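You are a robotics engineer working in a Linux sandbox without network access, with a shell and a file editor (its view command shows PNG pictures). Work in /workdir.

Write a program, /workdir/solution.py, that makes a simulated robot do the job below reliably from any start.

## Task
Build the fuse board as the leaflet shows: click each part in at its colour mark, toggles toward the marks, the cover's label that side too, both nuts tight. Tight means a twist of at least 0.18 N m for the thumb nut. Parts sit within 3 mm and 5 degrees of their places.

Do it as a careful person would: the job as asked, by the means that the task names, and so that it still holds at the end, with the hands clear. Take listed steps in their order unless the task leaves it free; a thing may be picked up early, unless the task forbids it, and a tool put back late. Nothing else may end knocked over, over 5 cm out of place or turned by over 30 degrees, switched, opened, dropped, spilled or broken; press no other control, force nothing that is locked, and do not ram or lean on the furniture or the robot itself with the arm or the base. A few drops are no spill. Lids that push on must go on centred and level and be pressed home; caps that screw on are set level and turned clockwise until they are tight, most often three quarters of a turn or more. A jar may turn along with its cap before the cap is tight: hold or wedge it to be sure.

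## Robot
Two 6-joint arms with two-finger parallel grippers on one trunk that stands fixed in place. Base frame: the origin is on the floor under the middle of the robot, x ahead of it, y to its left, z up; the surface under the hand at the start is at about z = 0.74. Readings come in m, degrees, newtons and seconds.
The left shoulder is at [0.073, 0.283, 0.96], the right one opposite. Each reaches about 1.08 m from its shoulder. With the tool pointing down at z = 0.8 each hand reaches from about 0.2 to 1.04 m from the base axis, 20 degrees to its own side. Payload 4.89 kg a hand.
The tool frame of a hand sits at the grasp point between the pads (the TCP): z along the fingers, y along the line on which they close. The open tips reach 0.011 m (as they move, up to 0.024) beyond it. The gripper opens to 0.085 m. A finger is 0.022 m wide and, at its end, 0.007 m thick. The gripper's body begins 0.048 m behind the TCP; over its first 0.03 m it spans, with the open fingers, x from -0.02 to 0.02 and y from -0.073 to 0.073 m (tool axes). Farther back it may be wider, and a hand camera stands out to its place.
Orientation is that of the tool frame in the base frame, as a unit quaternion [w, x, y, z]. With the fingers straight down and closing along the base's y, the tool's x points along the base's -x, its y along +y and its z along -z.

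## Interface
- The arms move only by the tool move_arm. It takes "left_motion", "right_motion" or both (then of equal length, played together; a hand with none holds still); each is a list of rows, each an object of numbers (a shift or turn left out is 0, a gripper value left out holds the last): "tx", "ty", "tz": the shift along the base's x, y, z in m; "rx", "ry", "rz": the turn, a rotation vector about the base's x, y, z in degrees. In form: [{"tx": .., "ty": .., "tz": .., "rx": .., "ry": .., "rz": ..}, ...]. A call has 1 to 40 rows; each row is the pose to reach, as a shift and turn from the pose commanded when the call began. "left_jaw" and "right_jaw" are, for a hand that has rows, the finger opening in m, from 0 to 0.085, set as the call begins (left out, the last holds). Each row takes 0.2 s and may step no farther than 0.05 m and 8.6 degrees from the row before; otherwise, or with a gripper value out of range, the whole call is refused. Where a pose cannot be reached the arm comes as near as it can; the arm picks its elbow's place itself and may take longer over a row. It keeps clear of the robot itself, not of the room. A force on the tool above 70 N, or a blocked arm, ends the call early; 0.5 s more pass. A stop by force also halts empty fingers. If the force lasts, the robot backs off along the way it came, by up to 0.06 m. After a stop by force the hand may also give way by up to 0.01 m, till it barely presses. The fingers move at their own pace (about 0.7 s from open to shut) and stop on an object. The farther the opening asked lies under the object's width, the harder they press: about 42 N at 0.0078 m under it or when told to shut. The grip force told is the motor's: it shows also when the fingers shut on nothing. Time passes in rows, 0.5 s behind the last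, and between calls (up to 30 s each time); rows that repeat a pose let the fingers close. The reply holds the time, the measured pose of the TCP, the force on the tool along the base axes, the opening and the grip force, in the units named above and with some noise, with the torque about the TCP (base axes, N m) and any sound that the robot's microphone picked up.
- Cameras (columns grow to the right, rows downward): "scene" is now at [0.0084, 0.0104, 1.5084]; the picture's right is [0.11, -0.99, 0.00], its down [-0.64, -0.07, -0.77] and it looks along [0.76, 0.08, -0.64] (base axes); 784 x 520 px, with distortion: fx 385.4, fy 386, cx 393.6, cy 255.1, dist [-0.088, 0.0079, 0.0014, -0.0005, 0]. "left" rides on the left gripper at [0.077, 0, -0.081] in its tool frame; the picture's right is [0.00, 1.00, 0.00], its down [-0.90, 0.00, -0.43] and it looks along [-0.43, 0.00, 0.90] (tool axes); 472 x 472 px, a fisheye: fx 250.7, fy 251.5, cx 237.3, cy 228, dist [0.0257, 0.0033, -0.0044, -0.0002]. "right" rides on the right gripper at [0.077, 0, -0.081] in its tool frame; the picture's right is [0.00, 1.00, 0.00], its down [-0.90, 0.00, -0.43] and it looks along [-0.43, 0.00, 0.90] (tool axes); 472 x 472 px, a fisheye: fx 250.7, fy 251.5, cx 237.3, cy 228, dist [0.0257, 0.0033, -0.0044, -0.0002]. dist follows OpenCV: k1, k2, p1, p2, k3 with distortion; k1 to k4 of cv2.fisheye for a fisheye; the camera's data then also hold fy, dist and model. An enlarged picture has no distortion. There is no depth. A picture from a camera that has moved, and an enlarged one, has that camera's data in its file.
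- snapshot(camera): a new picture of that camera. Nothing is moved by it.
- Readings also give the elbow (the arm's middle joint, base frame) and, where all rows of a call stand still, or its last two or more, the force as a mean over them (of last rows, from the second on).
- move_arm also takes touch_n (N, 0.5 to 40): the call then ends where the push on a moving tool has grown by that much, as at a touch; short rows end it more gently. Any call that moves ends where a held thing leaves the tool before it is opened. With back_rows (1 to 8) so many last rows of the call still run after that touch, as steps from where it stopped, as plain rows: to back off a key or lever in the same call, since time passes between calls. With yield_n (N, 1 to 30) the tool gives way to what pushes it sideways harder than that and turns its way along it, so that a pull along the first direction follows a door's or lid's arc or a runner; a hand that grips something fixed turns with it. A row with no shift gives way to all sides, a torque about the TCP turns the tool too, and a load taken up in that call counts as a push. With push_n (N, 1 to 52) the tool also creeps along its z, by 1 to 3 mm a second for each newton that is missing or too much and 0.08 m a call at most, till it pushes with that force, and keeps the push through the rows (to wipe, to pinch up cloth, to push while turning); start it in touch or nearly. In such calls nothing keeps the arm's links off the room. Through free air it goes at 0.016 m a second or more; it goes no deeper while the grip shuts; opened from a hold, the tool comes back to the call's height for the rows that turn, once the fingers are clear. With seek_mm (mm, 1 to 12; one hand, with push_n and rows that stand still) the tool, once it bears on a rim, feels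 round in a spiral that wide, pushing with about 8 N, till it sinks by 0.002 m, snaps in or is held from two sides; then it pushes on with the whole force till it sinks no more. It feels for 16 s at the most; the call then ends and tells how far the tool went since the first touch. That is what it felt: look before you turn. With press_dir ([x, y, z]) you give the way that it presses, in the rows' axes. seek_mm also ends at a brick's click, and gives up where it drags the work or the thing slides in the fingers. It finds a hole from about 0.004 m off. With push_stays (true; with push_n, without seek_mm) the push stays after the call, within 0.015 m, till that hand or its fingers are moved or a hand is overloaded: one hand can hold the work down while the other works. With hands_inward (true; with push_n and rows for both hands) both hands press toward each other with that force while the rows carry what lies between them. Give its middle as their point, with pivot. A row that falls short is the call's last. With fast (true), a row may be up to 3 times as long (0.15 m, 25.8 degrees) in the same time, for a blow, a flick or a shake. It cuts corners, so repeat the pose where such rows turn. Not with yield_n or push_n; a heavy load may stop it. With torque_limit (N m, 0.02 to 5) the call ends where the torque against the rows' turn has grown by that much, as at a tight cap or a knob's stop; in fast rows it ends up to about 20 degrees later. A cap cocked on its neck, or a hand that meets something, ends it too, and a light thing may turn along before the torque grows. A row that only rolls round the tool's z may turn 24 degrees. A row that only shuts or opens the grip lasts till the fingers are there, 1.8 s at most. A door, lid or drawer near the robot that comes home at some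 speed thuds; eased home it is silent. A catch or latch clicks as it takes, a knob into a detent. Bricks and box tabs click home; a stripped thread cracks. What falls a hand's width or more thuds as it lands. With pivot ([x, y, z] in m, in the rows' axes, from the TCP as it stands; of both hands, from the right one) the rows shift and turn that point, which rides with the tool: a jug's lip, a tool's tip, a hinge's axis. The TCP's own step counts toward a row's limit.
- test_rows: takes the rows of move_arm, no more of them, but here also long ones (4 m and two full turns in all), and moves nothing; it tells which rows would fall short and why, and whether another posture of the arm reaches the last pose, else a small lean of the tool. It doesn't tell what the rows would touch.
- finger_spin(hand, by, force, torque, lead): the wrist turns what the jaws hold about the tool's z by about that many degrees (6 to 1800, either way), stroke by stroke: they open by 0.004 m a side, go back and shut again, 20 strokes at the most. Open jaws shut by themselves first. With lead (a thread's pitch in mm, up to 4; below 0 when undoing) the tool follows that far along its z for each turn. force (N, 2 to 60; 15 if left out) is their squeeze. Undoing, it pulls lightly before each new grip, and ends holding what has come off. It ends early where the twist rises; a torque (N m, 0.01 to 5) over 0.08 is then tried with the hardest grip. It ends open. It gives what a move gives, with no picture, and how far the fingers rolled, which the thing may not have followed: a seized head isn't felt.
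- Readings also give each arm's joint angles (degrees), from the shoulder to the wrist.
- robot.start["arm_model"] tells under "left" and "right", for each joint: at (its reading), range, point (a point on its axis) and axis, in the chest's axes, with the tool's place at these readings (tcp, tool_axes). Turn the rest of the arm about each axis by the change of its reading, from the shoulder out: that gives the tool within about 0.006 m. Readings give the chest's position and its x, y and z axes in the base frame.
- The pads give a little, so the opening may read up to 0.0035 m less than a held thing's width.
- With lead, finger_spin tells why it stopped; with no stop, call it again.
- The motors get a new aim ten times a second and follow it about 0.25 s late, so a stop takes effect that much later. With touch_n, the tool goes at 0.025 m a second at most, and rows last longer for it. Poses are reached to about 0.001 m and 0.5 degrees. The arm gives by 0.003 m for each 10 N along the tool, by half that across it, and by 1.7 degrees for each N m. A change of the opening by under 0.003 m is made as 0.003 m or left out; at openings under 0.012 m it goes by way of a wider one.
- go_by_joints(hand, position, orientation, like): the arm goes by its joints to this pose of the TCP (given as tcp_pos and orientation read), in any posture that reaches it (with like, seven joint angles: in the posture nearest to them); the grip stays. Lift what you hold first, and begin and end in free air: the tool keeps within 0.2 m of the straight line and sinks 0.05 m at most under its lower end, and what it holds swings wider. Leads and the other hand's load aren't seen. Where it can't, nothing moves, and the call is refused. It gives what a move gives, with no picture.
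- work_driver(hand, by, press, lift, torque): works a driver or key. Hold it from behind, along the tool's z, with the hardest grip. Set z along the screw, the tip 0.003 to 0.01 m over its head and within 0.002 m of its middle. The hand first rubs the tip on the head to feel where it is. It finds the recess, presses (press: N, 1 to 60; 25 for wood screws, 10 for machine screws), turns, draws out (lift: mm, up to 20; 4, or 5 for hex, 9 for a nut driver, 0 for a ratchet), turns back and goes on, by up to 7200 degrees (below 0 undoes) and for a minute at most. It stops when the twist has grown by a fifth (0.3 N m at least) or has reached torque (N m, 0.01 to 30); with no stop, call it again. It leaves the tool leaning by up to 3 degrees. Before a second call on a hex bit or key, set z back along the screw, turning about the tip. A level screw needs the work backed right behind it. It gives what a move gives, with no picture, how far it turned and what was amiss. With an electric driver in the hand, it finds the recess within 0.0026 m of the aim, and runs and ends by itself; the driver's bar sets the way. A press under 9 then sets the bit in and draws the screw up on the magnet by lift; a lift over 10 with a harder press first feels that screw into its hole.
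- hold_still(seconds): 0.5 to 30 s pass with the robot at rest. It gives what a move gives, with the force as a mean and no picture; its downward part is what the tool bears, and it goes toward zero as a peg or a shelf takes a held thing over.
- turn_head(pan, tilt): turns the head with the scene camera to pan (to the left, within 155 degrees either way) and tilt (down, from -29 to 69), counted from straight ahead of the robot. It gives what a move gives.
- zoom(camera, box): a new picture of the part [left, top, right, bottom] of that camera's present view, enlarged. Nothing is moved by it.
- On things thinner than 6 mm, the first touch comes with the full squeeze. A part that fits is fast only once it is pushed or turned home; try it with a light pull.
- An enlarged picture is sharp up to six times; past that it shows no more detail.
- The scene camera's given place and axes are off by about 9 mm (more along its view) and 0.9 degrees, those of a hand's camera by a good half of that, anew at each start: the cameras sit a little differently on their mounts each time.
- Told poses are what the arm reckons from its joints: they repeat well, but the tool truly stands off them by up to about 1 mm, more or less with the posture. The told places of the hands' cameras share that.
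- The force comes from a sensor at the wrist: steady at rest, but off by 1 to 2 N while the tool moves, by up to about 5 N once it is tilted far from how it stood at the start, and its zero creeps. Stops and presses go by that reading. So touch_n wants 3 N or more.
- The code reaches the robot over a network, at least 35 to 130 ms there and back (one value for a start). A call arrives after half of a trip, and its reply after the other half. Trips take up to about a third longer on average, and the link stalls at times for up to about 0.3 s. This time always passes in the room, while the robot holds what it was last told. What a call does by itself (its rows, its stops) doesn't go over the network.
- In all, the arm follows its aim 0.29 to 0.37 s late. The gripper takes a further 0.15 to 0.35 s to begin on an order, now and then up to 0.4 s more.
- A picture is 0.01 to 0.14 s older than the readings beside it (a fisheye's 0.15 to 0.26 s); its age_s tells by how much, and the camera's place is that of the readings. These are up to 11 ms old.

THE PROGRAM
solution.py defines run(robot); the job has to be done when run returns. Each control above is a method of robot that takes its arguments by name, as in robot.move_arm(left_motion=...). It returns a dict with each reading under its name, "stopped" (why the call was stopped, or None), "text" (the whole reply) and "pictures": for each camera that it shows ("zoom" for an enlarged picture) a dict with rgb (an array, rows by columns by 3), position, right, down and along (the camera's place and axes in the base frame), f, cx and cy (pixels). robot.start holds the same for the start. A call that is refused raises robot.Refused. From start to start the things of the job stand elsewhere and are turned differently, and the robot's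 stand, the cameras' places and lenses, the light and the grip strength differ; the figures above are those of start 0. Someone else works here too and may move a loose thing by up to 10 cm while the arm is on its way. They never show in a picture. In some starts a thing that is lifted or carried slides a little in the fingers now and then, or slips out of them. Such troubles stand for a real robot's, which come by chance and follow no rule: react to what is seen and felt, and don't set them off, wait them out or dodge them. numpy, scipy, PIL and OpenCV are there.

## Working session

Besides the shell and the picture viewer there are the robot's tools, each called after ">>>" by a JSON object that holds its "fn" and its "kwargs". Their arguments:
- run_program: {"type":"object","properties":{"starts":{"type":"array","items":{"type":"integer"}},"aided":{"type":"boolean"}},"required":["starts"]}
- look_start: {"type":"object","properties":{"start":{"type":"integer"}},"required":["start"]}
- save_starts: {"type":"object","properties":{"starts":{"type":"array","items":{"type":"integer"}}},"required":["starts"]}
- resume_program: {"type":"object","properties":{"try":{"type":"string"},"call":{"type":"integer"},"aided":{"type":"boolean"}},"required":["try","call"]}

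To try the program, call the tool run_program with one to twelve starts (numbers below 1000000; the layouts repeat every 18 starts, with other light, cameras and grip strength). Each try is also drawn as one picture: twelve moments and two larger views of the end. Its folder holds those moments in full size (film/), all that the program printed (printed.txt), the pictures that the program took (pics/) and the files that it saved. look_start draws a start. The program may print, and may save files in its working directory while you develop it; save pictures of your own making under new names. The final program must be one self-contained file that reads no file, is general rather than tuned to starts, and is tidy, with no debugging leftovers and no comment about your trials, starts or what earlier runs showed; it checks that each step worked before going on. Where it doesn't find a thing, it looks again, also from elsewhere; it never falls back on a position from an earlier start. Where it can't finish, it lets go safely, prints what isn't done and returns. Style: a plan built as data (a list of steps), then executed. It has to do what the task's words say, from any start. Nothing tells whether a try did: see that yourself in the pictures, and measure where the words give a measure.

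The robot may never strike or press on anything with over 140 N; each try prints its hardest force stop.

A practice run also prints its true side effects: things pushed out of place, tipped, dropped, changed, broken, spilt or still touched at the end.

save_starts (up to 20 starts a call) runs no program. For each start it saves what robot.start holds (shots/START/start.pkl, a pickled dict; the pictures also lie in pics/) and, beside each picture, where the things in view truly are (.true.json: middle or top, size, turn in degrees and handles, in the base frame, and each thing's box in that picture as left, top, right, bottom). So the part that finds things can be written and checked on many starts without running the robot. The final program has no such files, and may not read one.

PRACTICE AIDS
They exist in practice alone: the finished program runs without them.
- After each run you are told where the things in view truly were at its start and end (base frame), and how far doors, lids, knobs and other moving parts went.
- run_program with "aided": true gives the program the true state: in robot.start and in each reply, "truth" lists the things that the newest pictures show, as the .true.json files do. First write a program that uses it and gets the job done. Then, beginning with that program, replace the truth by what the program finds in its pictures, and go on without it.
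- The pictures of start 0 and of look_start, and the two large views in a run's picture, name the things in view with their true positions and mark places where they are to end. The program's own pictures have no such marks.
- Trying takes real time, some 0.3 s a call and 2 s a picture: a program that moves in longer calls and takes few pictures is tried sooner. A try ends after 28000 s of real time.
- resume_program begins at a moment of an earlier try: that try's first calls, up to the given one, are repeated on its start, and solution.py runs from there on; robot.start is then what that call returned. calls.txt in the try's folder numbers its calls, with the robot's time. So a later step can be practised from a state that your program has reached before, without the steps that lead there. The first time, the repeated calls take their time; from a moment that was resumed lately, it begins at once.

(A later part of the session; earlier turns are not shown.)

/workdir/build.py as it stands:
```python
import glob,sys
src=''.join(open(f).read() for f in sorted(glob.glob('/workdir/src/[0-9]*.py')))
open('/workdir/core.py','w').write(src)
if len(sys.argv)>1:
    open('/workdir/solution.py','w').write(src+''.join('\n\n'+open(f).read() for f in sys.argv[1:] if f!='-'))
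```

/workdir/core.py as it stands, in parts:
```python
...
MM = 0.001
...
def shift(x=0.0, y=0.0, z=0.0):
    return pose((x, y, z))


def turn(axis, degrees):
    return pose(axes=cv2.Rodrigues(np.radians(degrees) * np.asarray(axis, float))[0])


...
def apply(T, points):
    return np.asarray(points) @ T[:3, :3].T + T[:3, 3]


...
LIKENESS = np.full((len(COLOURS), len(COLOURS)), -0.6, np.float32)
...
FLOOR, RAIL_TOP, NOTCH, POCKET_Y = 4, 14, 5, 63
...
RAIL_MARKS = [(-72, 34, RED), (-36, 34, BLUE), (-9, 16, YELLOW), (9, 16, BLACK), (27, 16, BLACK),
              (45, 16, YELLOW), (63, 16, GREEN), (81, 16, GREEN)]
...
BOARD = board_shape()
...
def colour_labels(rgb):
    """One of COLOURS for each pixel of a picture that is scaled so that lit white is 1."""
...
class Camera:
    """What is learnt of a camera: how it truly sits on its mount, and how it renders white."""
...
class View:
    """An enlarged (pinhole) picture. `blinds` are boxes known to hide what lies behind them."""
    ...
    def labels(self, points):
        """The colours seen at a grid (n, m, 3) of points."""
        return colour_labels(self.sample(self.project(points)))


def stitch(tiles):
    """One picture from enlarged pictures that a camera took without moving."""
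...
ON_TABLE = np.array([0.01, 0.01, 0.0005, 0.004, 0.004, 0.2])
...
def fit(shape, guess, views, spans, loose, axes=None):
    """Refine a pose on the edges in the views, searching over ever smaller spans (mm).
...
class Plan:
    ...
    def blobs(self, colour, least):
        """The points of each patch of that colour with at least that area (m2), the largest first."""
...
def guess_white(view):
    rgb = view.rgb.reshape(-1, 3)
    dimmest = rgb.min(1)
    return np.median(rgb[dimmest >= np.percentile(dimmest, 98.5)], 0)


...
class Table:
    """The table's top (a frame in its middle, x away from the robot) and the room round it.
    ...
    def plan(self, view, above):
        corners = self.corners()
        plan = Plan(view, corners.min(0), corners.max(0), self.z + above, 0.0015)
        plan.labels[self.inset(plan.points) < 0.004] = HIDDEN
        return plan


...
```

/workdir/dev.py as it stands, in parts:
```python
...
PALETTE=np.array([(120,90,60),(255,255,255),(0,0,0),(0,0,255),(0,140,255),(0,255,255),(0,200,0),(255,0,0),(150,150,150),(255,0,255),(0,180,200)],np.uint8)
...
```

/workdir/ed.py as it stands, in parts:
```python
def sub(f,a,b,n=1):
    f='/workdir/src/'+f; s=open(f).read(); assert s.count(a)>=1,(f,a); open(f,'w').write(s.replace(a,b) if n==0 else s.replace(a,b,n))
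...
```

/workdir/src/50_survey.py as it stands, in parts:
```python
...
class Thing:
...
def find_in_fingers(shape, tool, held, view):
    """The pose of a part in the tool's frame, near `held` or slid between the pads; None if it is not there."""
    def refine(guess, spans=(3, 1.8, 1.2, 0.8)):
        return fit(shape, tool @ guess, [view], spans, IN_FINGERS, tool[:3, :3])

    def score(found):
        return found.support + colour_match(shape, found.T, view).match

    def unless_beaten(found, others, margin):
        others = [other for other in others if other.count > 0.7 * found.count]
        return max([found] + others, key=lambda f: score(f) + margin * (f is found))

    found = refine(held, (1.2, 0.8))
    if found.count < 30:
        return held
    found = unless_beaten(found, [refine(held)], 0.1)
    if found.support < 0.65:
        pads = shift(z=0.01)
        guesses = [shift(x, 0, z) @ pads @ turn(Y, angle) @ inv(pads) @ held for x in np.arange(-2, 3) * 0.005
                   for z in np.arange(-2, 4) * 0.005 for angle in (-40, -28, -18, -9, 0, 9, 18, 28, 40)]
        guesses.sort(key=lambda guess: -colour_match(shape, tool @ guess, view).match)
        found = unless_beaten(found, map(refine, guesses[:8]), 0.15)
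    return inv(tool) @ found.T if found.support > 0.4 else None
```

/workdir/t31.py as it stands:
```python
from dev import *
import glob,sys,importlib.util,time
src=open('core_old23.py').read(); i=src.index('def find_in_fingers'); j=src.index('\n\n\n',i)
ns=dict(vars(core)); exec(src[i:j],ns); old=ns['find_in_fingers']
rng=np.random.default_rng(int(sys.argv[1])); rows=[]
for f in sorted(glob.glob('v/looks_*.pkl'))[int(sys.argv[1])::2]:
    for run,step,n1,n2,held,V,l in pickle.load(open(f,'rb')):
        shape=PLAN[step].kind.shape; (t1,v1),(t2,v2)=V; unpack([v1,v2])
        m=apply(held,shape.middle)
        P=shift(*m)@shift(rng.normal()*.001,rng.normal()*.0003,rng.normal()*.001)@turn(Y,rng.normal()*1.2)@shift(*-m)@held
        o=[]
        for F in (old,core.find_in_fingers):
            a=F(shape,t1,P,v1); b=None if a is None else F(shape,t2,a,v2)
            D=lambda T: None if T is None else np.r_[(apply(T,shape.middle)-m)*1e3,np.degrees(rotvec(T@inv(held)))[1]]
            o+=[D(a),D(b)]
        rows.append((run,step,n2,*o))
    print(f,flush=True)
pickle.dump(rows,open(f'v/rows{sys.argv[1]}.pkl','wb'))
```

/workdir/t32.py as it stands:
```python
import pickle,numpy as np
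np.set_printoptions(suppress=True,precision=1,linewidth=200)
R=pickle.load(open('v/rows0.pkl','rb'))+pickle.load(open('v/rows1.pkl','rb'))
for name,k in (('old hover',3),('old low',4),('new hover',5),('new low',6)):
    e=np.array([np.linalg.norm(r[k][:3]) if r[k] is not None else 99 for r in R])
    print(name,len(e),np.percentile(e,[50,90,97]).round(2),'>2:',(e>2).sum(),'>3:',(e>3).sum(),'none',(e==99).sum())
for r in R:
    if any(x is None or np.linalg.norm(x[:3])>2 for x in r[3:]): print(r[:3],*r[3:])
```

View /workdir/v/a.png

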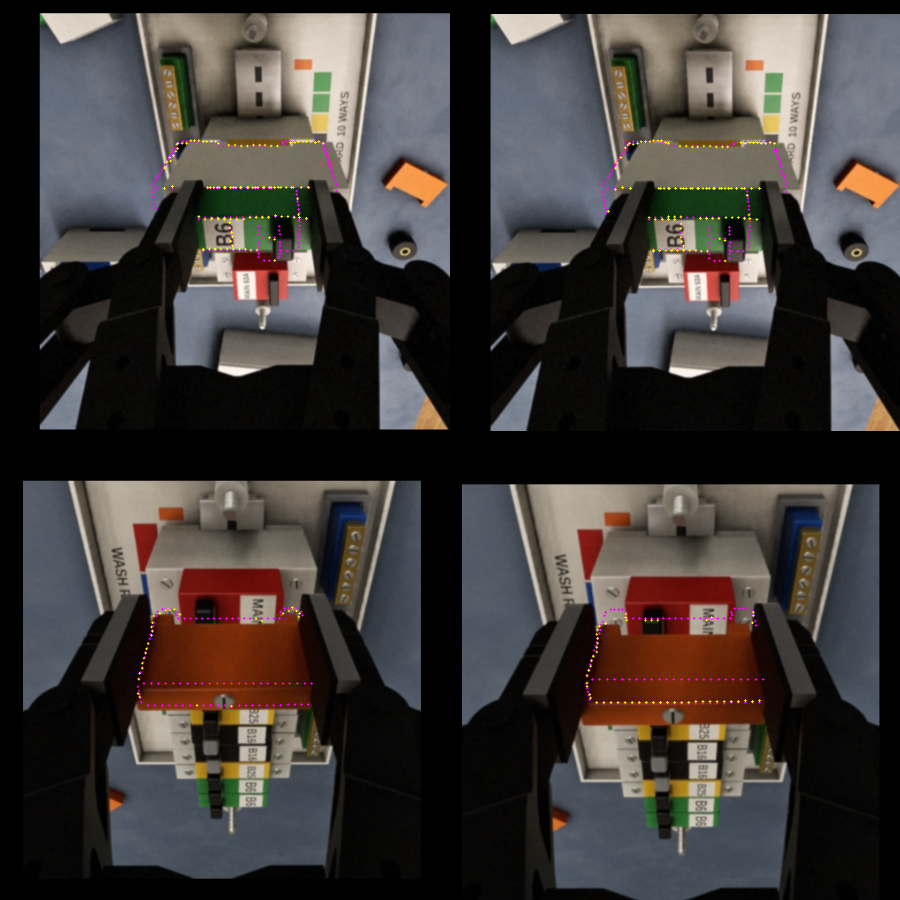

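```bash
cd /workdir && python3 - <<'E'
from ed import *
sub('50_survey.py','''        found = unless_beaten(found, map(refine, guesses[:8]), 0.15)
''','''        nudged = [shift(x, 0, z) @ held for x, z in itertools.product((-0.003, 0, 0.003), repeat=2)]
        found = unless_beaten(found, map(refine, guesses[:8] + nudged), 0.15)
''')
E
python3 build.py && (OMP_NUM_THREADS=1 timeout 570 python3 t31.py 0 >v/o0.txt 2>&1 & OMP_NUM_THREADS=1 timeout 570 python3 t31.py 1 >v/o1.txt 2>&1; wait); tail -n 1 v/o0.txt v/o1.txt; python3 t32.py | grep -v "^('015_start22"
```

```text
==> v/o0.txt <==
v/looks_023_start75.pkl

==> v/o1.txt <==
v/looks_023_start82.pkl
old hover 305 [0.9 1.6 2.2] >2: 16 >3: 3 none 1
old low 305 [0.9 1.9 2.5] >2: 27 >3: 7 none 1
new hover 305 [0.9 1.6 2.2] >2: 16 >3: 2 none 1
new low 305 [0.9 1.8 2.4] >2: 24 >3: 4 none 1
('015_start20', 0, 143) [ 0.6  0.  -0.7 -0.1] [ 1.6  0.1 -1.8 -0.5] [ 0.4 -0.1 -0.3 -0. ] [ 1.5  0.1 -1.6 -0.3]
('015_start20', 0, 218) None None None None
('015_start20', 7, 645) [ 2.1 -0.5  0.1  0.6] [ 2.4 -0.5 -0.4  0.5] [ 2.1 -0.5  0.1  0.6] [ 2.4 -0.5 -0.4  0.5]
('015_start24', 6, 682) [1.4 2.7 0.1 0.2] [1.5 2.8 0.  0.1] [1.4 2.7 0.1 0.2] [1.5 2.8 0.1 0.1]
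('015_start24', 12, 1238) [ 0.4  2.  -0.2 -0.1] [ 0.2  2.2  0.1 -0. ] [ 0.4  2.  -0.2 -0.1] [ 0.2  2.2  0.1 -0.1]
('015_start33', 9, 1029) [ 1.6  0.5  0.2 -0.1] [ 1.6  3.6  0.2 -0.2] [ 1.6  0.5  0.2 -0.1] [ 1.6  3.6  0.2 -0.2]
('016_start55', 4, 331) [ 1.6  1.1 -0.4  0. ] [ 1.7  1.1 -0.8 -0.1] [ 1.6  1.1 -0.4  0. ] [ 1.7  1.1 -0.8 -0.1]
('022_start63', 7, 626) [ 1.   1.7 -0.1  0.1] [ 1.3  1.8 -0.5 -0.1] [ 1.   1.7 -0.1  0.1] [ 1.3  1.8 -0.5 -0.1]
('023_start59', 0, 139) [ 0.1 -0.2  0.9  0.3] [ 2.6 -0.1 -0.6  5.5] [ 0.1 -0.2  0.9  0.3] [ 0.6 -0.2  0.5  0.4]
('023_start59', 11, 1228) [ 0.8  0.3 -1.7  2.4] [ 1.2  0.3 -1.9  4. ] [ 0.8  0.3 -1.7  2.4] [ 1.1  0.3 -1.8  3.8]
('023_start75', 5, 758) [-1.2 -1.8  0.6  0.3] [-1.1 -1.9  0.6  0.2] [-1.2 -1.8  0.6  0.3] [-1.1 -1.9  0.6  0.3]
('015_start29', 8, 1107) [-0.3  0.1 -0.2 -0. ] [0.  0.1 5.5 0.6] [-0.3  0.1 -0.3 -0. ] [0.2 0.1 5.2 0.5]
('015_start34', 5, 627) [ 1.7  1.2  0.4 -0.1] [1.9 1.2 0.1 0. ] [ 1.7  1.2  0.4 -0.1] [1.9 1.2 0.1 0. ]
('016_start47', 11, 543) [ 0.8  0.2 -1.  -1.3] [ 0.3  0.4 -0.6 -0.4] [ 1.6 -0.1 -1.7 -2.7] [ 1.2  0.1 -1.5 -2.3]
('016_start51', 2, 499) [ 2.1 -0.4  0.8 -2.2] [ 2.5 -0.3  0.2 -2.7] [ 2.1 -0.4  0.8 -2.2] [ 2.5 -0.3  0.2 -2.7]
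('016_start51', 2, 576) [1.4 1.  0.3 0.3] [ 1.9  1.  -0.5  1.4] [1.4 1.  0.3 0.3] [ 1.9  1.  -0.4  1.3]
('016_start51', 4, 654) [ 0.6 -2.   0.   0.1] [ 0.6 -2.  -0.1 -0.1] [ 0.6 -2.   0.   0.1] [ 0.6 -2.  -0.1 -0.1]
('016_start51', 11, 921) [-0.2 -0.1  0.1  0.5] [-2.6  1.   2.7  2.4] [-0.  -0.1  0.  -0.4] [-0.  -0.3 -0.1  0.3]
('016_start57', 3, 289) [-1.3  1.7 -0.1 -0.2] [-1.2  1.7 -0.2 -0.1] [-1.3  1.7 -0.1 -0.2] [-1.2  1.7 -0.2 -0.1]
('016_start57', 6, 388) [-0.6  1.9  0.2  0.2] [-0.5  2.1  0.3  0.2] [-0.6  1.9  0.2  0.2] [-0.5  2.1  0.2  0.2]
('016_start57', 11, 601) [-3.9  0.2  2.6  0.6] [-4.3  0.   2.5  2.9] [-0.5 -0.4 -1.5 -0.8] [-1.1 -1.1 -1.  -0.2]
('022_start66', 11, 1490) [1.9 0.4 0.6 0.8] [1.1 1.6 1.2 1.3] [1.9 0.4 0.6 0.8] [ 2.3  0.2 -0.   0.4]
('023_start82', 11, 1140) [ 0.5  0.1 -1.2 -0.1] [ 1.4  0.2 -2.7  1.2] [ 0.2  0.1 -0.9  0.2] [ 1.   0.1 -2.3  1.6]
```

```bash
cd /workdir && python3 build.py - && cp solution.py sol_024.py && rm -rf src_024 && cp -r src src_024 && (python3 -m pyflakes solution.py 2>&1 | head); awk 'length>130' solution.py | wc -l; wc -l solution.py; head -40 solution.py; grep -n "HARDEST_PUSH" solution.py
```

```text
python3.13: No module named pyflakes
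0
2147 solution.py
"""Builds the fuse board.

The three cameras are calibrated on the board, and the parts are found by fitting their shapes to the
pictures. Then the steps of PLAN are carried out: a part is picked up, stood upright on the table and
gripped anew if need be, measured in the fingers, fastened at its seat and inspected there.
"""
import copy
import functools
import itertools
from collections import namedtuple

import cv2
import numpy as np
from scipy.ndimage import gaussian_filter
from scipy.optimize import least_squares
from scipy.spatial.transform import Rotation

MM = 0.001
X, Y, Z = np.eye(3)
HANDS = ("right", "left")


class Setback(Exception):
    """A move did not work out; the step is begun again from a fresh look."""


class GiveUp(Exception):
    """The job cannot be carried on."""


# ---------------------------------------------------------------- poses (4 x 4 matrices, metres)

def pose(position=(0, 0, 0), axes=None):
    T = np.eye(4)
    T[:3, 3] = position
    if axes is not None:
        T[:3, :3] = axes
    return T


1800:HARDEST_PUSH = 52           # N
2046:                if stopped or step.sign in rig.signs or rig.force(hand)[2] > HARDEST_PUSH or self.height_over(seat) < -0.006:
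```

>>> {"fn": "run_program", "kwargs": {"starts": [198,199,200,201,202,203]}}

```text
start 198: the program ran to its end; ended at 238 s after 286 calls; force stops 0; side effects: none; picture: runs/024_start198/film.png
truly, at the start (base frame, m): fuse board cover middle [0.817, 0.399, 0.769], turned -103.0 degrees; main switch middle [0.925, -0.013, 0.758], turned -56.0 degrees; trip switch middle [0.885, -0.409, 0.758], turned 57.0 degrees; yellow breaker middle [0.919, -0.131, 0.749], turned -169.0 degrees; black breaker middle [0.703, -0.459, 0.749], turned -164.0 degrees; black breaker middle [0.55, -0.288, 0.749], turned -144.0 degrees; yellow breaker middle [0.687, -0.257, 0.749], turned -144.0 degrees; green breaker middle [1.028, -0.231, 0.749], turned 89.0 degrees; green breaker middle [0.618, -0.084, 0.749], turned -138.0 degrees; end stop middle [0.586, -0.165, 0.745], turned 130.0 degrees; thumb nut middle [0.599, 0.352, 0.748], turned -37.0 degrees; end stop middle [0.586, 0.055, 0.745], turned 107.0 degrees; thumb nut middle [0.582, 0.151, 0.748], turned 35.0 degrees; neutral bar middle [0.912, 0.134, 0.747], turned 145.0 degrees; neutral bar middle [0.73, -0.157, 0.747], turned -134.0 degrees; earth bar middle [0.661, 0.25, 0.747], turned -107.0 degrees
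truly, at the end (base frame, m): fuse board cover middle [0.817, 0.399, 0.769], turned -103.0 degrees; main switch middle [0.925, -0.013, 0.758], turned -56.0 degrees; trip switch middle [0.885, -0.409, 0.758], turned 57.0 degrees; yellow breaker middle [0.919, -0.131, 0.749], turned -169.0 degrees; black breaker middle [0.703, -0.459, 0.749], turned -164.0 degrees; black breaker middle [0.55, -0.288, 0.749], turned -144.0 degrees; yellow breaker middle [0.687, -0.257, 0.749], turned -144.0 degrees; green breaker middle [1.028, -0.231, 0.749], turned 89.0 degrees; green breaker middle [0.618, -0.084, 0.749], turned -138.0 degrees; end stop middle [0.586, -0.165, 0.745], turned 130.0 degrees; thumb nut middle [0.599, 0.352, 0.748], turned -37.0 degrees; end stop middle [0.586, 0.055, 0.745], turned 107.0 degrees; thumb nut middle [0.582, 0.151, 0.748], turned 35.0 degrees; neutral bar middle [0.912, 0.134, 0.747], turned 145.0 degrees; neutral bar middle [0.73, -0.157, 0.747], turned -134.0 degrees; earth bar middle [0.661, 0.25, 0.747], turned -107.0 degrees
looking round: the left camera did not make out the board
looking round: the left camera did not make out the board
looking round: the left camera did not make out the board
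looking round: the left camera did not make out the board
stopped: GiveUp('the bench could not be made out')
not done: neutral bar, neutral bar, earth bar, main switch, trip switch, yellow breaker, black breaker, black breaker, yellow breaker, green breaker, green breaker, end stop, end stop, cover, thumb nut, thumb nut

start 199: the program ran to its end; ended at 1597 s after 751 calls; force stops 0; side effects: none; picture: runs/024_start199/film.png
truly, at the start (base frame, m): fuse board cover middle [0.685, 0.466, 0.769], turned -177.0 degrees; main switch middle [0.824, -0.191, 0.758], turned -21.0 degrees; trip switch middle [0.712, -0.164, 0.758], turned 6.0 degrees; yellow breaker middle [0.525, -0.031, 0.749], turned -154.0 degrees; black breaker middle [0.72, -0.398, 0.749], turned 105.0 degrees; black breaker middle [0.464, -0.314, 0.749], turned 102.0 degrees; yellow breaker middle [0.593, -0.372, 0.749], turned -128.0 degrees; green breaker middle [0.804, 0.084, 0.749], turned -1.0 degrees; green breaker middle [0.61, -0.25, 0.749], turned -87.0 degrees; end stop middle [0.5, -0.255, 0.745], turned 60.0 degrees; thumb nut middle [0.544, 0.301, 0.748], turned -162.0 degrees; end stop middle [0.477, -0.182, 0.745], turned -21.0 degrees; thumb nut middle [0.46, 0.304, 0.748], turned -63.0 degrees; neutral bar middle [0.49, 0.144, 0.747], turned -122.0 degrees; neutral bar middle [0.551, -0.161, 0.747], turned -65.0 degrees; earth bar middle [0.613, -0.163, 0.747], turned -41.0 degrees
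truly, at the end (base frame, m): fuse board cover middle [0.672, 0.051, 0.784], turned -90.0 degrees; main switch middle [0.671, 0.123, 0.784], turned -90.0 degrees; trip switch middle [0.671, 0.088, 0.784], turned -90.0 degrees; yellow breaker middle [0.672, 0.006, 0.784], turned -90.0 degrees; black breaker middle [0.672, 0.042, 0.784], turned -90.0 degrees; black breaker middle [0.672, 0.024, 0.784], turned -90.0 degrees; yellow breaker middle [0.672, 0.06, 0.784], turned -90.0 degrees; green breaker middle [0.672, -0.03, 0.784], turned -90.0 degrees; green breaker middle [0.672, -0.012, 0.784], turned -90.0 degrees; end stop middle [0.672, -0.045, 0.765], turned -90.0 degrees; thumb nut middle [0.671, 0.178, 0.806], turned 66.0 degrees; end stop middle [0.671, 0.146, 0.765], turned -90.0 degrees; thumb nut middle [0.672, -0.076, 0.806], turned 170.0 degrees; neutral bar middle [0.734, 0.127, 0.758], turned -90.0 degrees; neutral bar middle [0.734, 0.051, 0.758], turned 90.0 degrees; earth bar middle [0.735, -0.025, 0.758], turned 90.0 degrees
neutral bar: the fingers did not close on it
fitted: neutral bar
fitted: neutral bar
fitted: earth bar
fitted: main switch
fitted: trip switch
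fitted: yellow breaker
fitted: black breaker
fitted: black breaker
fitted: yellow breaker
fitted: green breaker
fitted: green breaker
fitted: end stop
fitted: end stop
fitted: cover
fitted: thumb nut
fitted: thumb nut

start 200: the program ran to its end; ended at 2771 s after 1490 calls; force stops 1, the hardest at 70 N; side effects: none; picture: runs/024_start200/film.png
truly, at the start (base frame, m): fuse board cover middle [0.805, 0.41, 0.769], turned 167.0 degrees; main switch middle [0.92, -0.349, 0.758], turned -45.0 degrees; trip switch middle [0.693, -0.178, 0.758], turned 61.0 degrees; yellow breaker middle [0.893, -0.223, 0.749], turned 148.0 degrees; black breaker middle [0.935, -0.09, 0.749], turned 160.0 degrees; black breaker middle [0.921, 0.004, 0.749], turned -84.0 degrees; yellow breaker middle [0.6, -0.293, 0.749], turned 86.0 degrees; green breaker middle [0.605, -0.405, 0.749], turned -59.0 degrees; green breaker middle [0.792, -0.38, 0.749], turned 81.0 degrees; end stop middle [0.634, -0.061, 0.745], turned 30.0 degrees; thumb nut middle [0.564, 0.349, 0.748], turned 161.0 degrees; end stop middle [0.781, -0.285, 0.745], turned 7.0 degrees; thumb nut middle [0.605, 0.121, 0.748], turned 133.0 degrees; neutral bar middle [0.614, 0.048, 0.747], turned -111.0 degrees; neutral bar middle [0.926, 0.135, 0.747], turned -46.0 degrees; earth bar middle [0.577, 0.193, 0.747], turned 150.0 degrees
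truly, at the end (base frame, m): fuse board cover middle [0.767, 0.05, 0.784], turned -91.0 degrees; main switch middle [0.768, 0.122, 0.784], turned -90.0 degrees; trip switch middle [0.767, 0.086, 0.784], turned -91.0 degrees; yellow breaker middle [0.766, 0.004, 0.784], turned -91.0 degrees; black breaker middle [0.767, 0.04, 0.784], turned -91.0 degrees; black breaker middle [0.766, 0.022, 0.784], turned -91.0 degrees; yellow breaker middle [0.767, 0.058, 0.784], turned -91.0 degrees; green breaker middle [0.766, -0.014, 0.784], turned -91.0 degrees; green breaker middle [0.766, -0.032, 0.784], turned -91.0 degrees; end stop middle [0.765, -0.046, 0.765], turned -91.0 degrees; thumb nut middle [0.768, 0.176, 0.806], turned 7.0 degrees; end stop middle [0.768, 0.144, 0.765], turned 89.0 degrees; thumb nut middle [0.765, -0.078, 0.806], turned -11.0 degrees; neutral bar middle [0.829, 0.048, 0.758], turned -91.0 degrees; neutral bar middle [0.831, 0.124, 0.758], turned 89.0 degrees; earth bar middle [0.828, -0.028, 0.758], turned 89.0 degrees
fitted: neutral bar
fitted: neutral bar
earth bar: the fingers did not close on it
fitted: earth bar
main switch: the left hand did not arrive (stopped in row 4 (left hand): the held thing left the tool; the commanded pose is now the measured one)
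main switch: the right hand did not arrive (stopped in row 4 (right hand): the held thing left the tool; the commanded pose is now the measured one)
fitted: main switch
trip switch: the right hand did not arrive (stopped in row 1 (right hand): the held thing left the tool; the commanded pose is now the measured one)
fitted: trip switch
yellow breaker: the right hand did not arrive (stopped in row 12 (right hand): the held thing left the tool; the commanded pose is now the measured one)
fitted: yellow breaker
black breaker: the right hand did not arrive (stopped in row 4 (right hand): the force on the tool changed by as much as was asked; the commanded pose now lies on the row's line, as far along as the tool got)
black breaker: the right hand did not arrive (stopped in row 4 (right hand): the held thing left the tool; the commanded pose is now the measured one)
fitted: black breaker
fitted: black breaker
fitted: yellow breaker
green breaker: the right hand did not arrive (stopped in row 4 (right hand): the held thing left the tool; the commanded pose is now the measured one)
fitted: green breaker
fitted: green breaker
end stop: the right hand did not arrive (stopped in row 17 (right hand): the held thing left the tool; the commanded pose is now the measured one)
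fitted: end stop
fitted: end stop
fitted: cover
fitted: thumb nut
fitted: thumb nut

start 201: the program ran to its end; ended at 1621 s after 723 calls; force stops 0; side effects: none; picture: runs/024_start201/film.png
truly, at the start (base frame, m): fuse board cover middle [0.845, 0.427, 0.769], turned 165.0 degrees; main switch middle [0.93, 0.058, 0.758], turned 52.0 degrees; trip switch middle [0.693, -0.262, 0.758], turned 178.0 degrees; yellow breaker middle [0.794, -0.396, 0.749], turned 83.0 degrees; black breaker middle [0.923, -0.035, 0.749], turned -46.0 degrees; black breaker middle [0.747, -0.163, 0.775], turned -4.0 degrees; yellow breaker middle [0.837, -0.17, 0.749], turned -41.0 degrees; green breaker middle [0.599, -0.277, 0.749], turned 114.0 degrees; green breaker middle [0.625, -0.403, 0.749], turned -61.0 degrees; end stop middle [0.91, -0.328, 0.745], turned 73.0 degrees; thumb nut middle [0.636, 0.296, 0.748], turned 10.0 degrees; end stop middle [0.918, -0.213, 0.745], turned -137.0 degrees; thumb nut middle [0.621, 0.207, 0.748], turned -125.0 degrees; neutral bar middle [0.772, 0.262, 0.747], turned 133.0 degrees; neutral bar middle [0.684, -0.166, 0.747], turned 123.0 degrees; earth bar middle [0.568, 0.351, 0.747], turned 55.0 degrees
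truly, at the end (base frame, m): fuse board cover middle [0.771, 0.049, 0.784], turned -90.0 degrees; main switch middle [0.771, 0.121, 0.784], turned -90.0 degrees; trip switch middle [0.771, 0.086, 0.784], turned -90.0 degrees; yellow breaker middle [0.771, 0.059, 0.784], turned -90.0 degrees; black breaker middle [0.77, 0.023, 0.784], turned -90.0 degrees; black breaker middle [0.771, 0.041, 0.784], turned -90.0 degrees; yellow breaker middle [0.77, 0.005, 0.784], turned -90.0 degrees; green breaker middle [0.77, -0.031, 0.784], turned -90.0 degrees; green breaker middle [0.77, -0.013, 0.784], turned -90.0 degrees; end stop middle [0.77, -0.045, 0.765], turned -90.0 degrees; thumb nut middle [0.771, 0.177, 0.806], turned -136.0 degrees; end stop middle [0.771, 0.145, 0.765], turned -91.0 degrees; thumb nut middle [0.77, -0.077, 0.806], turned 97.0 degrees; neutral bar middle [0.834, 0.05, 0.758], turned 90.0 degrees; neutral bar middle [0.834, 0.126, 0.758], turned 90.0 degrees; earth bar middle [0.833, -0.026, 0.758], turned 90.0 degrees
fitted: neutral bar
fitted: neutral bar
fitted: earth bar
fitted: main switch
fitted: trip switch
fitted: yellow breaker
fitted: black breaker
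fitted: black breaker
fitted: yellow breaker
fitted: green breaker
fitted: green breaker
fitted: end stop
fitted: end stop
fitted: cover
fitted: thumb nut
fitted: thumb nut

start 202: the program ran to its end; ended at 1693 s after 845 calls; force stops 0; side effects: none; picture: runs/024_start202/film.png
truly, at the start (base frame, m): fuse board cover middle [0.871, 0.383, 0.769], turned -82.0 degrees; main switch middle [0.978, -0.009, 0.758], turned -10.0 degrees; trip switch middle [0.93, -0.46, 0.758], turned 48.0 degrees; yellow breaker middle [0.702, -0.457, 0.749], turned -138.0 degrees; black breaker middle [1.001, -0.262, 0.749], turned 115.0 degrees; black breaker middle [0.609, -0.321, 0.749], turned 121.0 degrees; yellow breaker middle [0.822, -0.226, 0.749], turned -85.0 degrees; green breaker middle [0.967, -0.146, 0.749], turned 155.0 degrees; green breaker middle [0.633, -0.198, 0.749], turned -124.0 degrees; end stop middle [0.732, -0.268, 0.745], turned 13.0 degrees; thumb nut middle [0.718, 0.252, 0.748], turned 15.0 degrees; end stop middle [0.837, -0.408, 0.745], turned 82.0 degrees; thumb nut middle [0.65, 0.202, 0.748], turned 92.0 degrees; neutral bar middle [0.676, 0.134, 0.747], turned 111.0 degrees; neutral bar middle [0.642, -0.013, 0.747], turned -29.0 degrees; earth bar middle [0.689, 0.321, 0.747], turned -150.0 degrees
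truly, at the end (base frame, m): fuse board cover middle [0.819, 0.05, 0.784], turned -90.0 degrees; main switch middle [0.819, 0.123, 0.784], turned -90.0 degrees; trip switch middle [0.82, 0.087, 0.784], turned -90.0 degrees; yellow breaker middle [0.82, 0.005, 0.784], turned -90.0 degrees; black breaker middle [0.82, 0.023, 0.784], turned -90.0 degrees; black breaker middle [0.819, 0.041, 0.784], turned -90.0 degrees; yellow breaker middle [0.82, 0.059, 0.785], turned -90.0 degrees; green breaker middle [0.82, -0.013, 0.784], turned -90.0 degrees; green breaker middle [0.82, -0.031, 0.784], turned -90.0 degrees; end stop middle [0.82, -0.045, 0.765], turned -90.0 degrees; thumb nut middle [0.819, 0.177, 0.806], turned -164.0 degrees; end stop middle [0.819, 0.145, 0.765], turned -90.0 degrees; thumb nut middle [0.82, -0.077, 0.806], turned -51.0 degrees; neutral bar middle [0.882, 0.126, 0.758], turned -90.0 degrees; neutral bar middle [0.883, 0.05, 0.758], turned 90.0 degrees; earth bar middle [0.883, -0.026, 0.758], turned -90.0 degrees
neutral bar: there is no sign that it is fast
fitted: neutral bar
fitted: neutral bar
fitted: earth bar
fitted: main switch
fitted: trip switch
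fitted: yellow breaker
fitted: black breaker
fitted: black breaker
fitted: yellow breaker
fitted: green breaker
fitted: green breaker
fitted: end stop
fitted: end stop
fitted: cover
fitted: thumb nut
fitted: thumb nut

start 203: the program ran to its end; ended at 1480 s after 695 calls; force stops 0; side effects: none; picture: runs/024_start203/film.png
truly, at the start (base frame, m): fuse board cover middle [0.842, 0.262, 0.769], turned -94.0 degrees; main switch middle [0.923, -0.083, 0.758], turned -173.0 degrees; trip switch middle [0.938, -0.521, 0.758], turned -9.0 degrees; yellow breaker middle [0.727, -0.501, 0.749], turned -103.0 degrees; black breaker middle [0.647, -0.251, 0.749], turned -178.0 degrees; black breaker middle [0.927, -0.188, 0.749], turned -44.0 degrees; yellow breaker middle [0.717, -0.365, 0.749], turned -62.0 degrees; green breaker middle [0.855, -0.38, 0.749], turned 126.0 degrees; green breaker middle [0.609, -0.394, 0.749], turned -123.0 degrees; end stop middle [0.827, -0.281, 0.745], turned 53.0 degrees; thumb nut middle [0.687, 0.236, 0.748], turned -112.0 degrees; end stop middle [0.942, -0.287, 0.745], turned -70.0 degrees; thumb nut middle [0.638, 0.061, 0.748], turned 56.0 degrees; neutral bar middle [0.614, -0.146, 0.747], turned 162.0 degrees; neutral bar middle [0.531, 0.071, 0.747], turned -139.0 degrees; earth bar middle [0.601, -0.035, 0.747], turned 57.0 degrees
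truly, at the end (base frame, m): fuse board cover middle [0.768, -0.05, 0.784], turned -90.0 degrees; main switch middle [0.769, 0.022, 0.784], turned -90.0 degrees; trip switch middle [0.769, -0.014, 0.784], turned -90.0 degrees; yellow breaker middle [0.769, -0.041, 0.784], turned -90.0 degrees; black breaker middle [0.769, -0.059, 0.784], turned -90.0 degrees; black breaker middle [0.769, -0.077, 0.784], turned -90.0 degrees; yellow breaker middle [0.769, -0.095, 0.784], turned -90.0 degrees; green breaker middle [0.769, -0.113, 0.784], turned -90.0 degrees; green breaker middle [0.769, -0.131, 0.784], turned -90.0 degrees; end stop middle [0.769, 0.045, 0.765], turned -90.0 degrees; thumb nut middle [0.769, 0.077, 0.806], turned 105.0 degrees; end stop middle [0.769, -0.145, 0.765], turned 90.0 degrees; thumb nut middle [0.769, -0.177, 0.806], turned -79.0 degrees; neutral bar middle [0.832, 0.026, 0.758], turned 90.0 degrees; neutral bar middle [0.832, -0.05, 0.758], turned -90.0 degrees; earth bar middle [0.832, -0.126, 0.758], turned 90.0 degrees
fitted: neutral bar
fitted: neutral bar
fitted: earth bar
fitted: main switch
fitted: trip switch
fitted: yellow breaker
fitted: black breaker
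fitted: black breaker
fitted: yellow breaker
fitted: green breaker
fitted: green breaker
fitted: end stop
fitted: end stop
fitted: cover
fitted: thumb nut
fitted: thumb nut
```

```bash
cd /workdir && ls runs/024_start198/pics | head -120 | tr '\n' ' '; echo; head -70 runs/024_start198/calls.txt | cut -c1-150; cat pk.py
```

```text
000_left.json 000_left.png 000_right.json 000_right.png 000_scene.json 000_scene.png 005_scene.json 005_scene.png 006_zoom.json 006_zoom.png 007_zoom.json 007_zoom.png 008_zoom.json 008_zoom.png 009_zoom.json 009_zoom.png 010_zoom.json 010_zoom.png 011_zoom.json 011_zoom.png 012_zoom.json 012_zoom.png 015_zoom.json 015_zoom.png 016_zoom.json 016_zoom.png 017_zoom.json 017_zoom.png 018_zoom.json 018_zoom.png 020_zoom.json 020_zoom.png 021_zoom.json 021_zoom.png 022_zoom.json 022_zoom.png 023_zoom.json 023_zoom.png 026_zoom.json 026_zoom.png 027_zoom.json 027_zoom.png 028_zoom.json 028_zoom.png 029_zoom.json 029_zoom.png 031_zoom.json 031_zoom.png 032_zoom.json 032_zoom.png 033_zoom.json 033_zoom.png 034_zoom.json 034_zoom.png 037_zoom.json 037_zoom.png 038_zoom.json 038_zoom.png 039_zoom.json 039_zoom.png 040_zoom.json 040_zoom.png 042_zoom.json 042_zoom.png 043_zoom.json 043_zoom.png 044_zoom.json 044_zoom.png 045_zoom.json 045_zoom.png 050_zoom.json 050_zoom.png 051_zoom.json 051_zoom.png 052_zoom.json 052_zoom.png 053_zoom.json 053_zoom.png 055_zoom.json 055_zoom.png 056_zoom.json 056_zoom.png 057_zoom.json 057_zoom.png 058_zoom.json 058_zoom.png 061_zoom.json 061_zoom.png 062_zoom.json 062_zoom.png 063_zoom.json 063_zoom.png 064_zoom.json 064_zoom.png 066_zoom.json 066_zoom.png 067_zoom.json 067_zoom.png 068_zoom.json 068_zoom.png 069_zoom.json 069_zoom.png 072_zoom.json 072_zoom.png 073_zoom.json 073_zoom.png 074_zoom.json 074_zoom.png 075_zoom.json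 075_zoom.png 077_zoom.json 077_zoom.png 078_zoom.json 078_zoom.png 079_zoom.json 079_zoom.png 080_zoom.json 080_zoom.png 084_scene.json 084_scene.png 
1 2.6 s move_arm
2 4.5 s move_arm
3 5.6 s turn_head
4 5.6 s snapshot
5 5.7 s zoom
6 6.0 s zoom
7 6.1 s zoom
8 6.1 s zoom
9 6.2 s zoom
10 6.3 s zoom
11 6.4 s zoom
12 11.8 s move_arm
13 11.8 s zoom
14 11.9 s zoom
15 11.9 s zoom
16 12.0 s zoom
17 14.7 s move_arm
18 14.8 s zoom
19 14.8 s zoom
20 14.9 s zoom
21 15.0 s zoom
22 18.2 s move_arm
23 18.3 s zoom
24 18.4 s zoom
25 18.4 s zoom
26 18.5 s zoom
27 22.6 s move_arm
28 22.6 s zoom
29 22.7 s zoom
30 22.8 s zoom
31 22.9 s zoom
32 25.5 s move_arm
33 25.6 s zoom
34 25.6 s zoom
35 25.7 s zoom
36 25.8 s zoom
37 29.1 s move_arm
38 29.1 s zoom
39 29.2 s zoom
40 29.3 s zoom
41 29.3 s zoom
42 33.8 s move_arm
43 39.6 s move_arm
44 39.7 s zoom
45 39.7 s zoom
46 39.8 s zoom
47 39.9 s zoom
48 43.2 s move_arm
49 43.2 s zoom
50 43.3 s zoom
51 43.4 s zoom
52 43.4 s zoom
53 46.8 s move_arm
54 46.8 s zoom
55 46.9 s zoom
56 46.9 s zoom
57 47.0 s zoom
58 51.1 s move_arm
59 51.1 s zoom
60 51.2 s zoom
61 51.3 s zoom
62 51.4 s zoom
63 54.0 s move_arm
64 54.1 s zoom
65 54.2 s zoom
66 54.3 s zoom
67 54.3 s zoom
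68 57.6 s move_arm
69 57.7 s zoom
70 57.8 s zoom
import sys,cv2,numpy as np,mosaic
ims=[]
for a in sys.argv[1:]:
    run,ns=a.split(':'); P=mosaic.pics_of(run)
    for n in map(int,ns.split(',')):
        im=cv2.imread(P[n]); s=min(400/im.shape[1],400/im.shape[0]); im=cv2.resize(im,None,fx=s,fy=s)
        c=np.zeros((400,400,3),np.uint8); c[:im.shape[0],:im.shape[1]]=im; cv2.putText(c,f'{run[-3:]} #{n}',(5,20),0,.6,(0,255,255),2); ims.append(c)
while len(ims)%4: ims.append(np.zeros_like(ims[0]))
cv2.imwrite('v/a.png',np.vstack([np.hstack(ims[i:i+4]) for i in range(0,len(ims),4)]))
```

View /workdir/runs/024_start198/film.png

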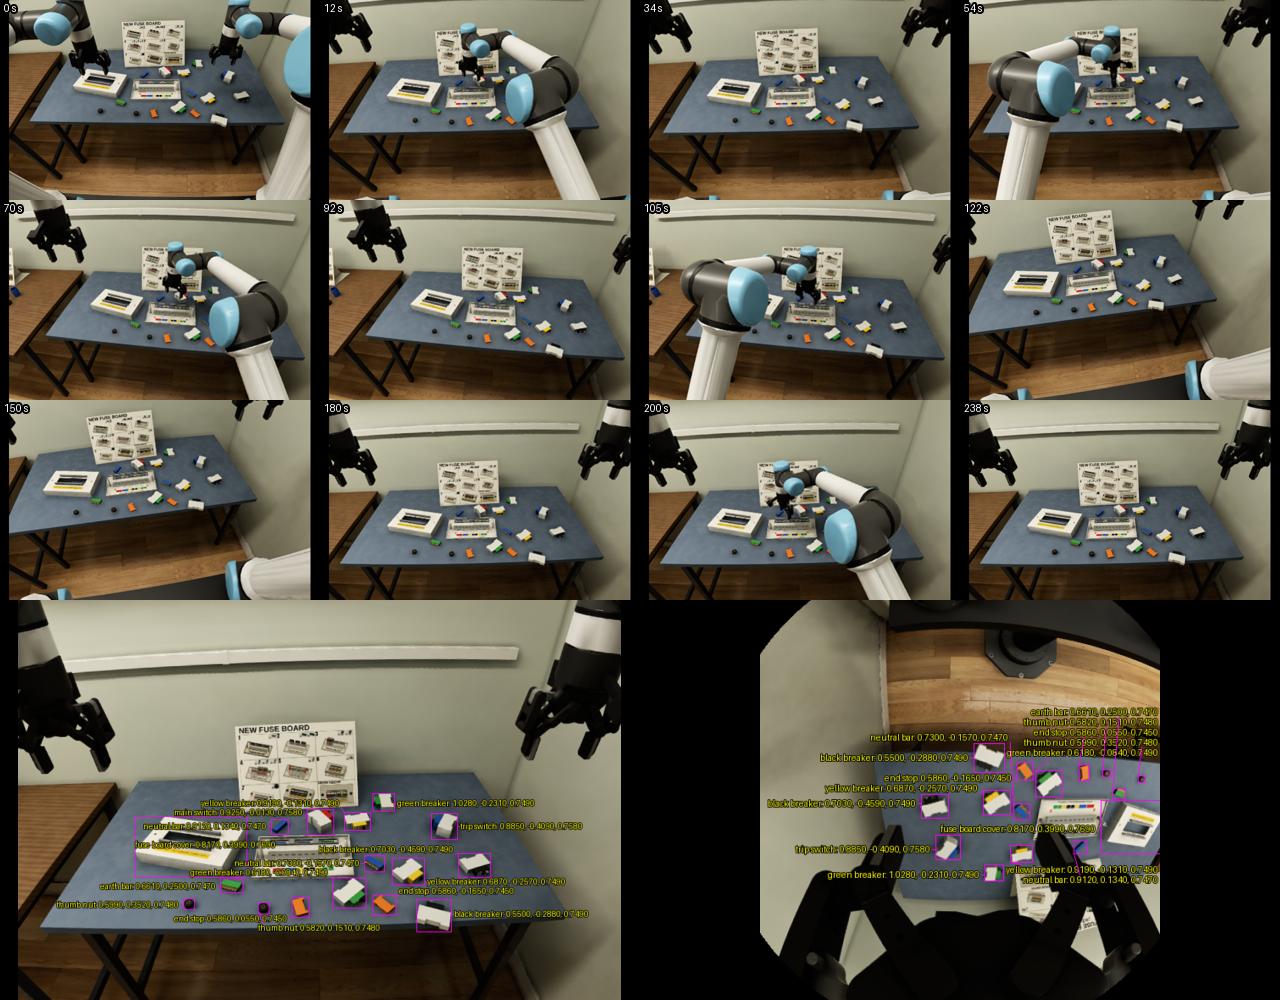

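```bash
cd /workdir && cat > t34.py <<'E'
from dev import *
import json,glob
run='024_start198'
def pic(n,kind='zoom'):
    d=json.load(open(f'runs/{run}/pics/{n:03}_{kind}.json')); d['rgb']=cv2.imread(f'runs/{run}/pics/{n:03}_{kind}.png')[...,::-1]; return d
def view(ns,cam): return View(stitch([pic(n) for n in ns]),cam)
scene,left,right=Camera('scene'),Camera('left'),Camera('right')
wide=view([6],scene); scene.white=guess_white(wide); table=Table(wide,.74)
ims=[]
for cam,starts in ((right,(15,20,26)),(left,(50,55,61,66,72,77))):
  for a in starts:
    v=view(range(a,a+4),cam)
    if cam.white is None: cam.white=guess_white(v)
    print(cam.name,a,'white',cam.white,guess_white(v))
    bare=copy.copy(v); bare.blinds=table.leaflet
    for blob in table.plan(bare,FLOOR*MM).blobs(RED,150e-6):
        red=np.r_[blob.mean(0)[:2],table.z]
        marks = np.array([(x + d * w / 3, -51, FLOOR) for x, w, _ in RAIL_MARKS for d in (-1, 0, 1)]) * MM
        poses = [shift(*red) @ turn(Z, a) @ shift(-marks[1, 0], -marks[1, 1]) for a in range(0, 360, 2)]
        seen = v.labels(np.array([apply(T, marks) for T in poses]))
        hits = (LIKENESS[np.repeat([colour for _, _, colour in RAIL_MARKS], 3), seen] > 0.5).sum(1)
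        print('  blob',red.round(3),len(blob),hits.max())
        if hits.max()>=15:
            T = poses[int(np.median(np.nonzero(hits == hits.max())[0]))]
            found = fit(BOARD, T, [v], (6, 4, 3, 2, 1.5), ON_TABLE * (1, 1, 20, 3, 3, 1)); print('   ',found.support,found.count,found.T[:3,3])
    im=np.hstack([v.rgb[...,::-1].astype(np.uint8),PALETTE[colour_labels(v.rgb/cam.white)]]); ims.append(cv2.resize(im,(800,400)))
cv2.imwrite('v/a.png',np.vstack([np.hstack([ims[0],ims[3]]),np.hstack([ims[4],ims[5]]),np.hstack([ims[6],ims[7]])]))
E
python3 t34.py
```

```text
right 15 white [247.0642 236.722  224.0087] [247.0642 236.722  224.0087]
  blob [ 0.932 -0.035  0.74 ] 398 8
  blob [0.721 0.11  0.74 ] 183 17
    0.4021276595744681 470 [0.7721 0.0413 0.7425]
right 20 white [247.0642 236.722  224.0087] [227.7436 216.6122 199.6677]
  blob [ 0.942 -0.023  0.74 ] 650 8
  blob [0.719 0.109 0.74 ] 168 17
    0.40397350993377484 453 [0.7688 0.0481 0.7261]
right 26 white [247.0642 236.722  224.0087] [215.6758 204.2784 187.2193]
  blob [ 0.945 -0.024  0.74 ] 547 8
  blob [0.716 0.118 0.74 ] 168 18
    0.9849137931034483 464 [0.7667 0.0556 0.7257]
left 50 white [233.1235 229.2256 213.3235] [233.1235 229.2256 213.3235]
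  blob [ 0.959 -0.058  0.74 ] 596 7
  blob [0.707 0.131 0.74 ] 240 15
    0.34004024144869216 497 [0.7568 0.0612 0.7332]
left 55 white [233.1235 229.2256 213.3235] [242.0017 237.3883 220.0535]
  blob [ 0.995 -0.106  0.74 ] 348 9
  blob [0.71  0.126 0.74 ] 249 16
    0.5364077669902912 412 [0.7572 0.0603 0.7507]
left 61 white [233.1235 229.2256 213.3235] [226.3804 222.5399 206.0146]
  blob [ 0.993 -0.078  0.74 ] 338 9
  blob [0.715 0.124 0.74 ] 273 16
    0.2255125284738041 439 [0.766  0.0539 0.7385]
left 66 white [233.1235 229.2256 213.3235] [236.0112 231.5725 217.2199]
  blob [0.719 0.133 0.74 ] 249 14
left 72 white [233.1235 229.2256 213.3235] [251.1962 246.9232 232.983 ]
  blob [ 0.969 -0.035  0.74 ] 500 8
  blob [0.717 0.134 0.74 ] 225 15
    0.2963709677419355 496 [0.7681 0.066  0.7419]
left 77 white [233.1235 229.2256 213.3235] [243.7965 240.005  226.1866]
  blob [ 0.975 -0.042  0.74 ] 625 8
  blob [0.712 0.134 0.74 ] 225 16
    0.2857142857142857 532 [0.7632 0.0621 0.7419]
```

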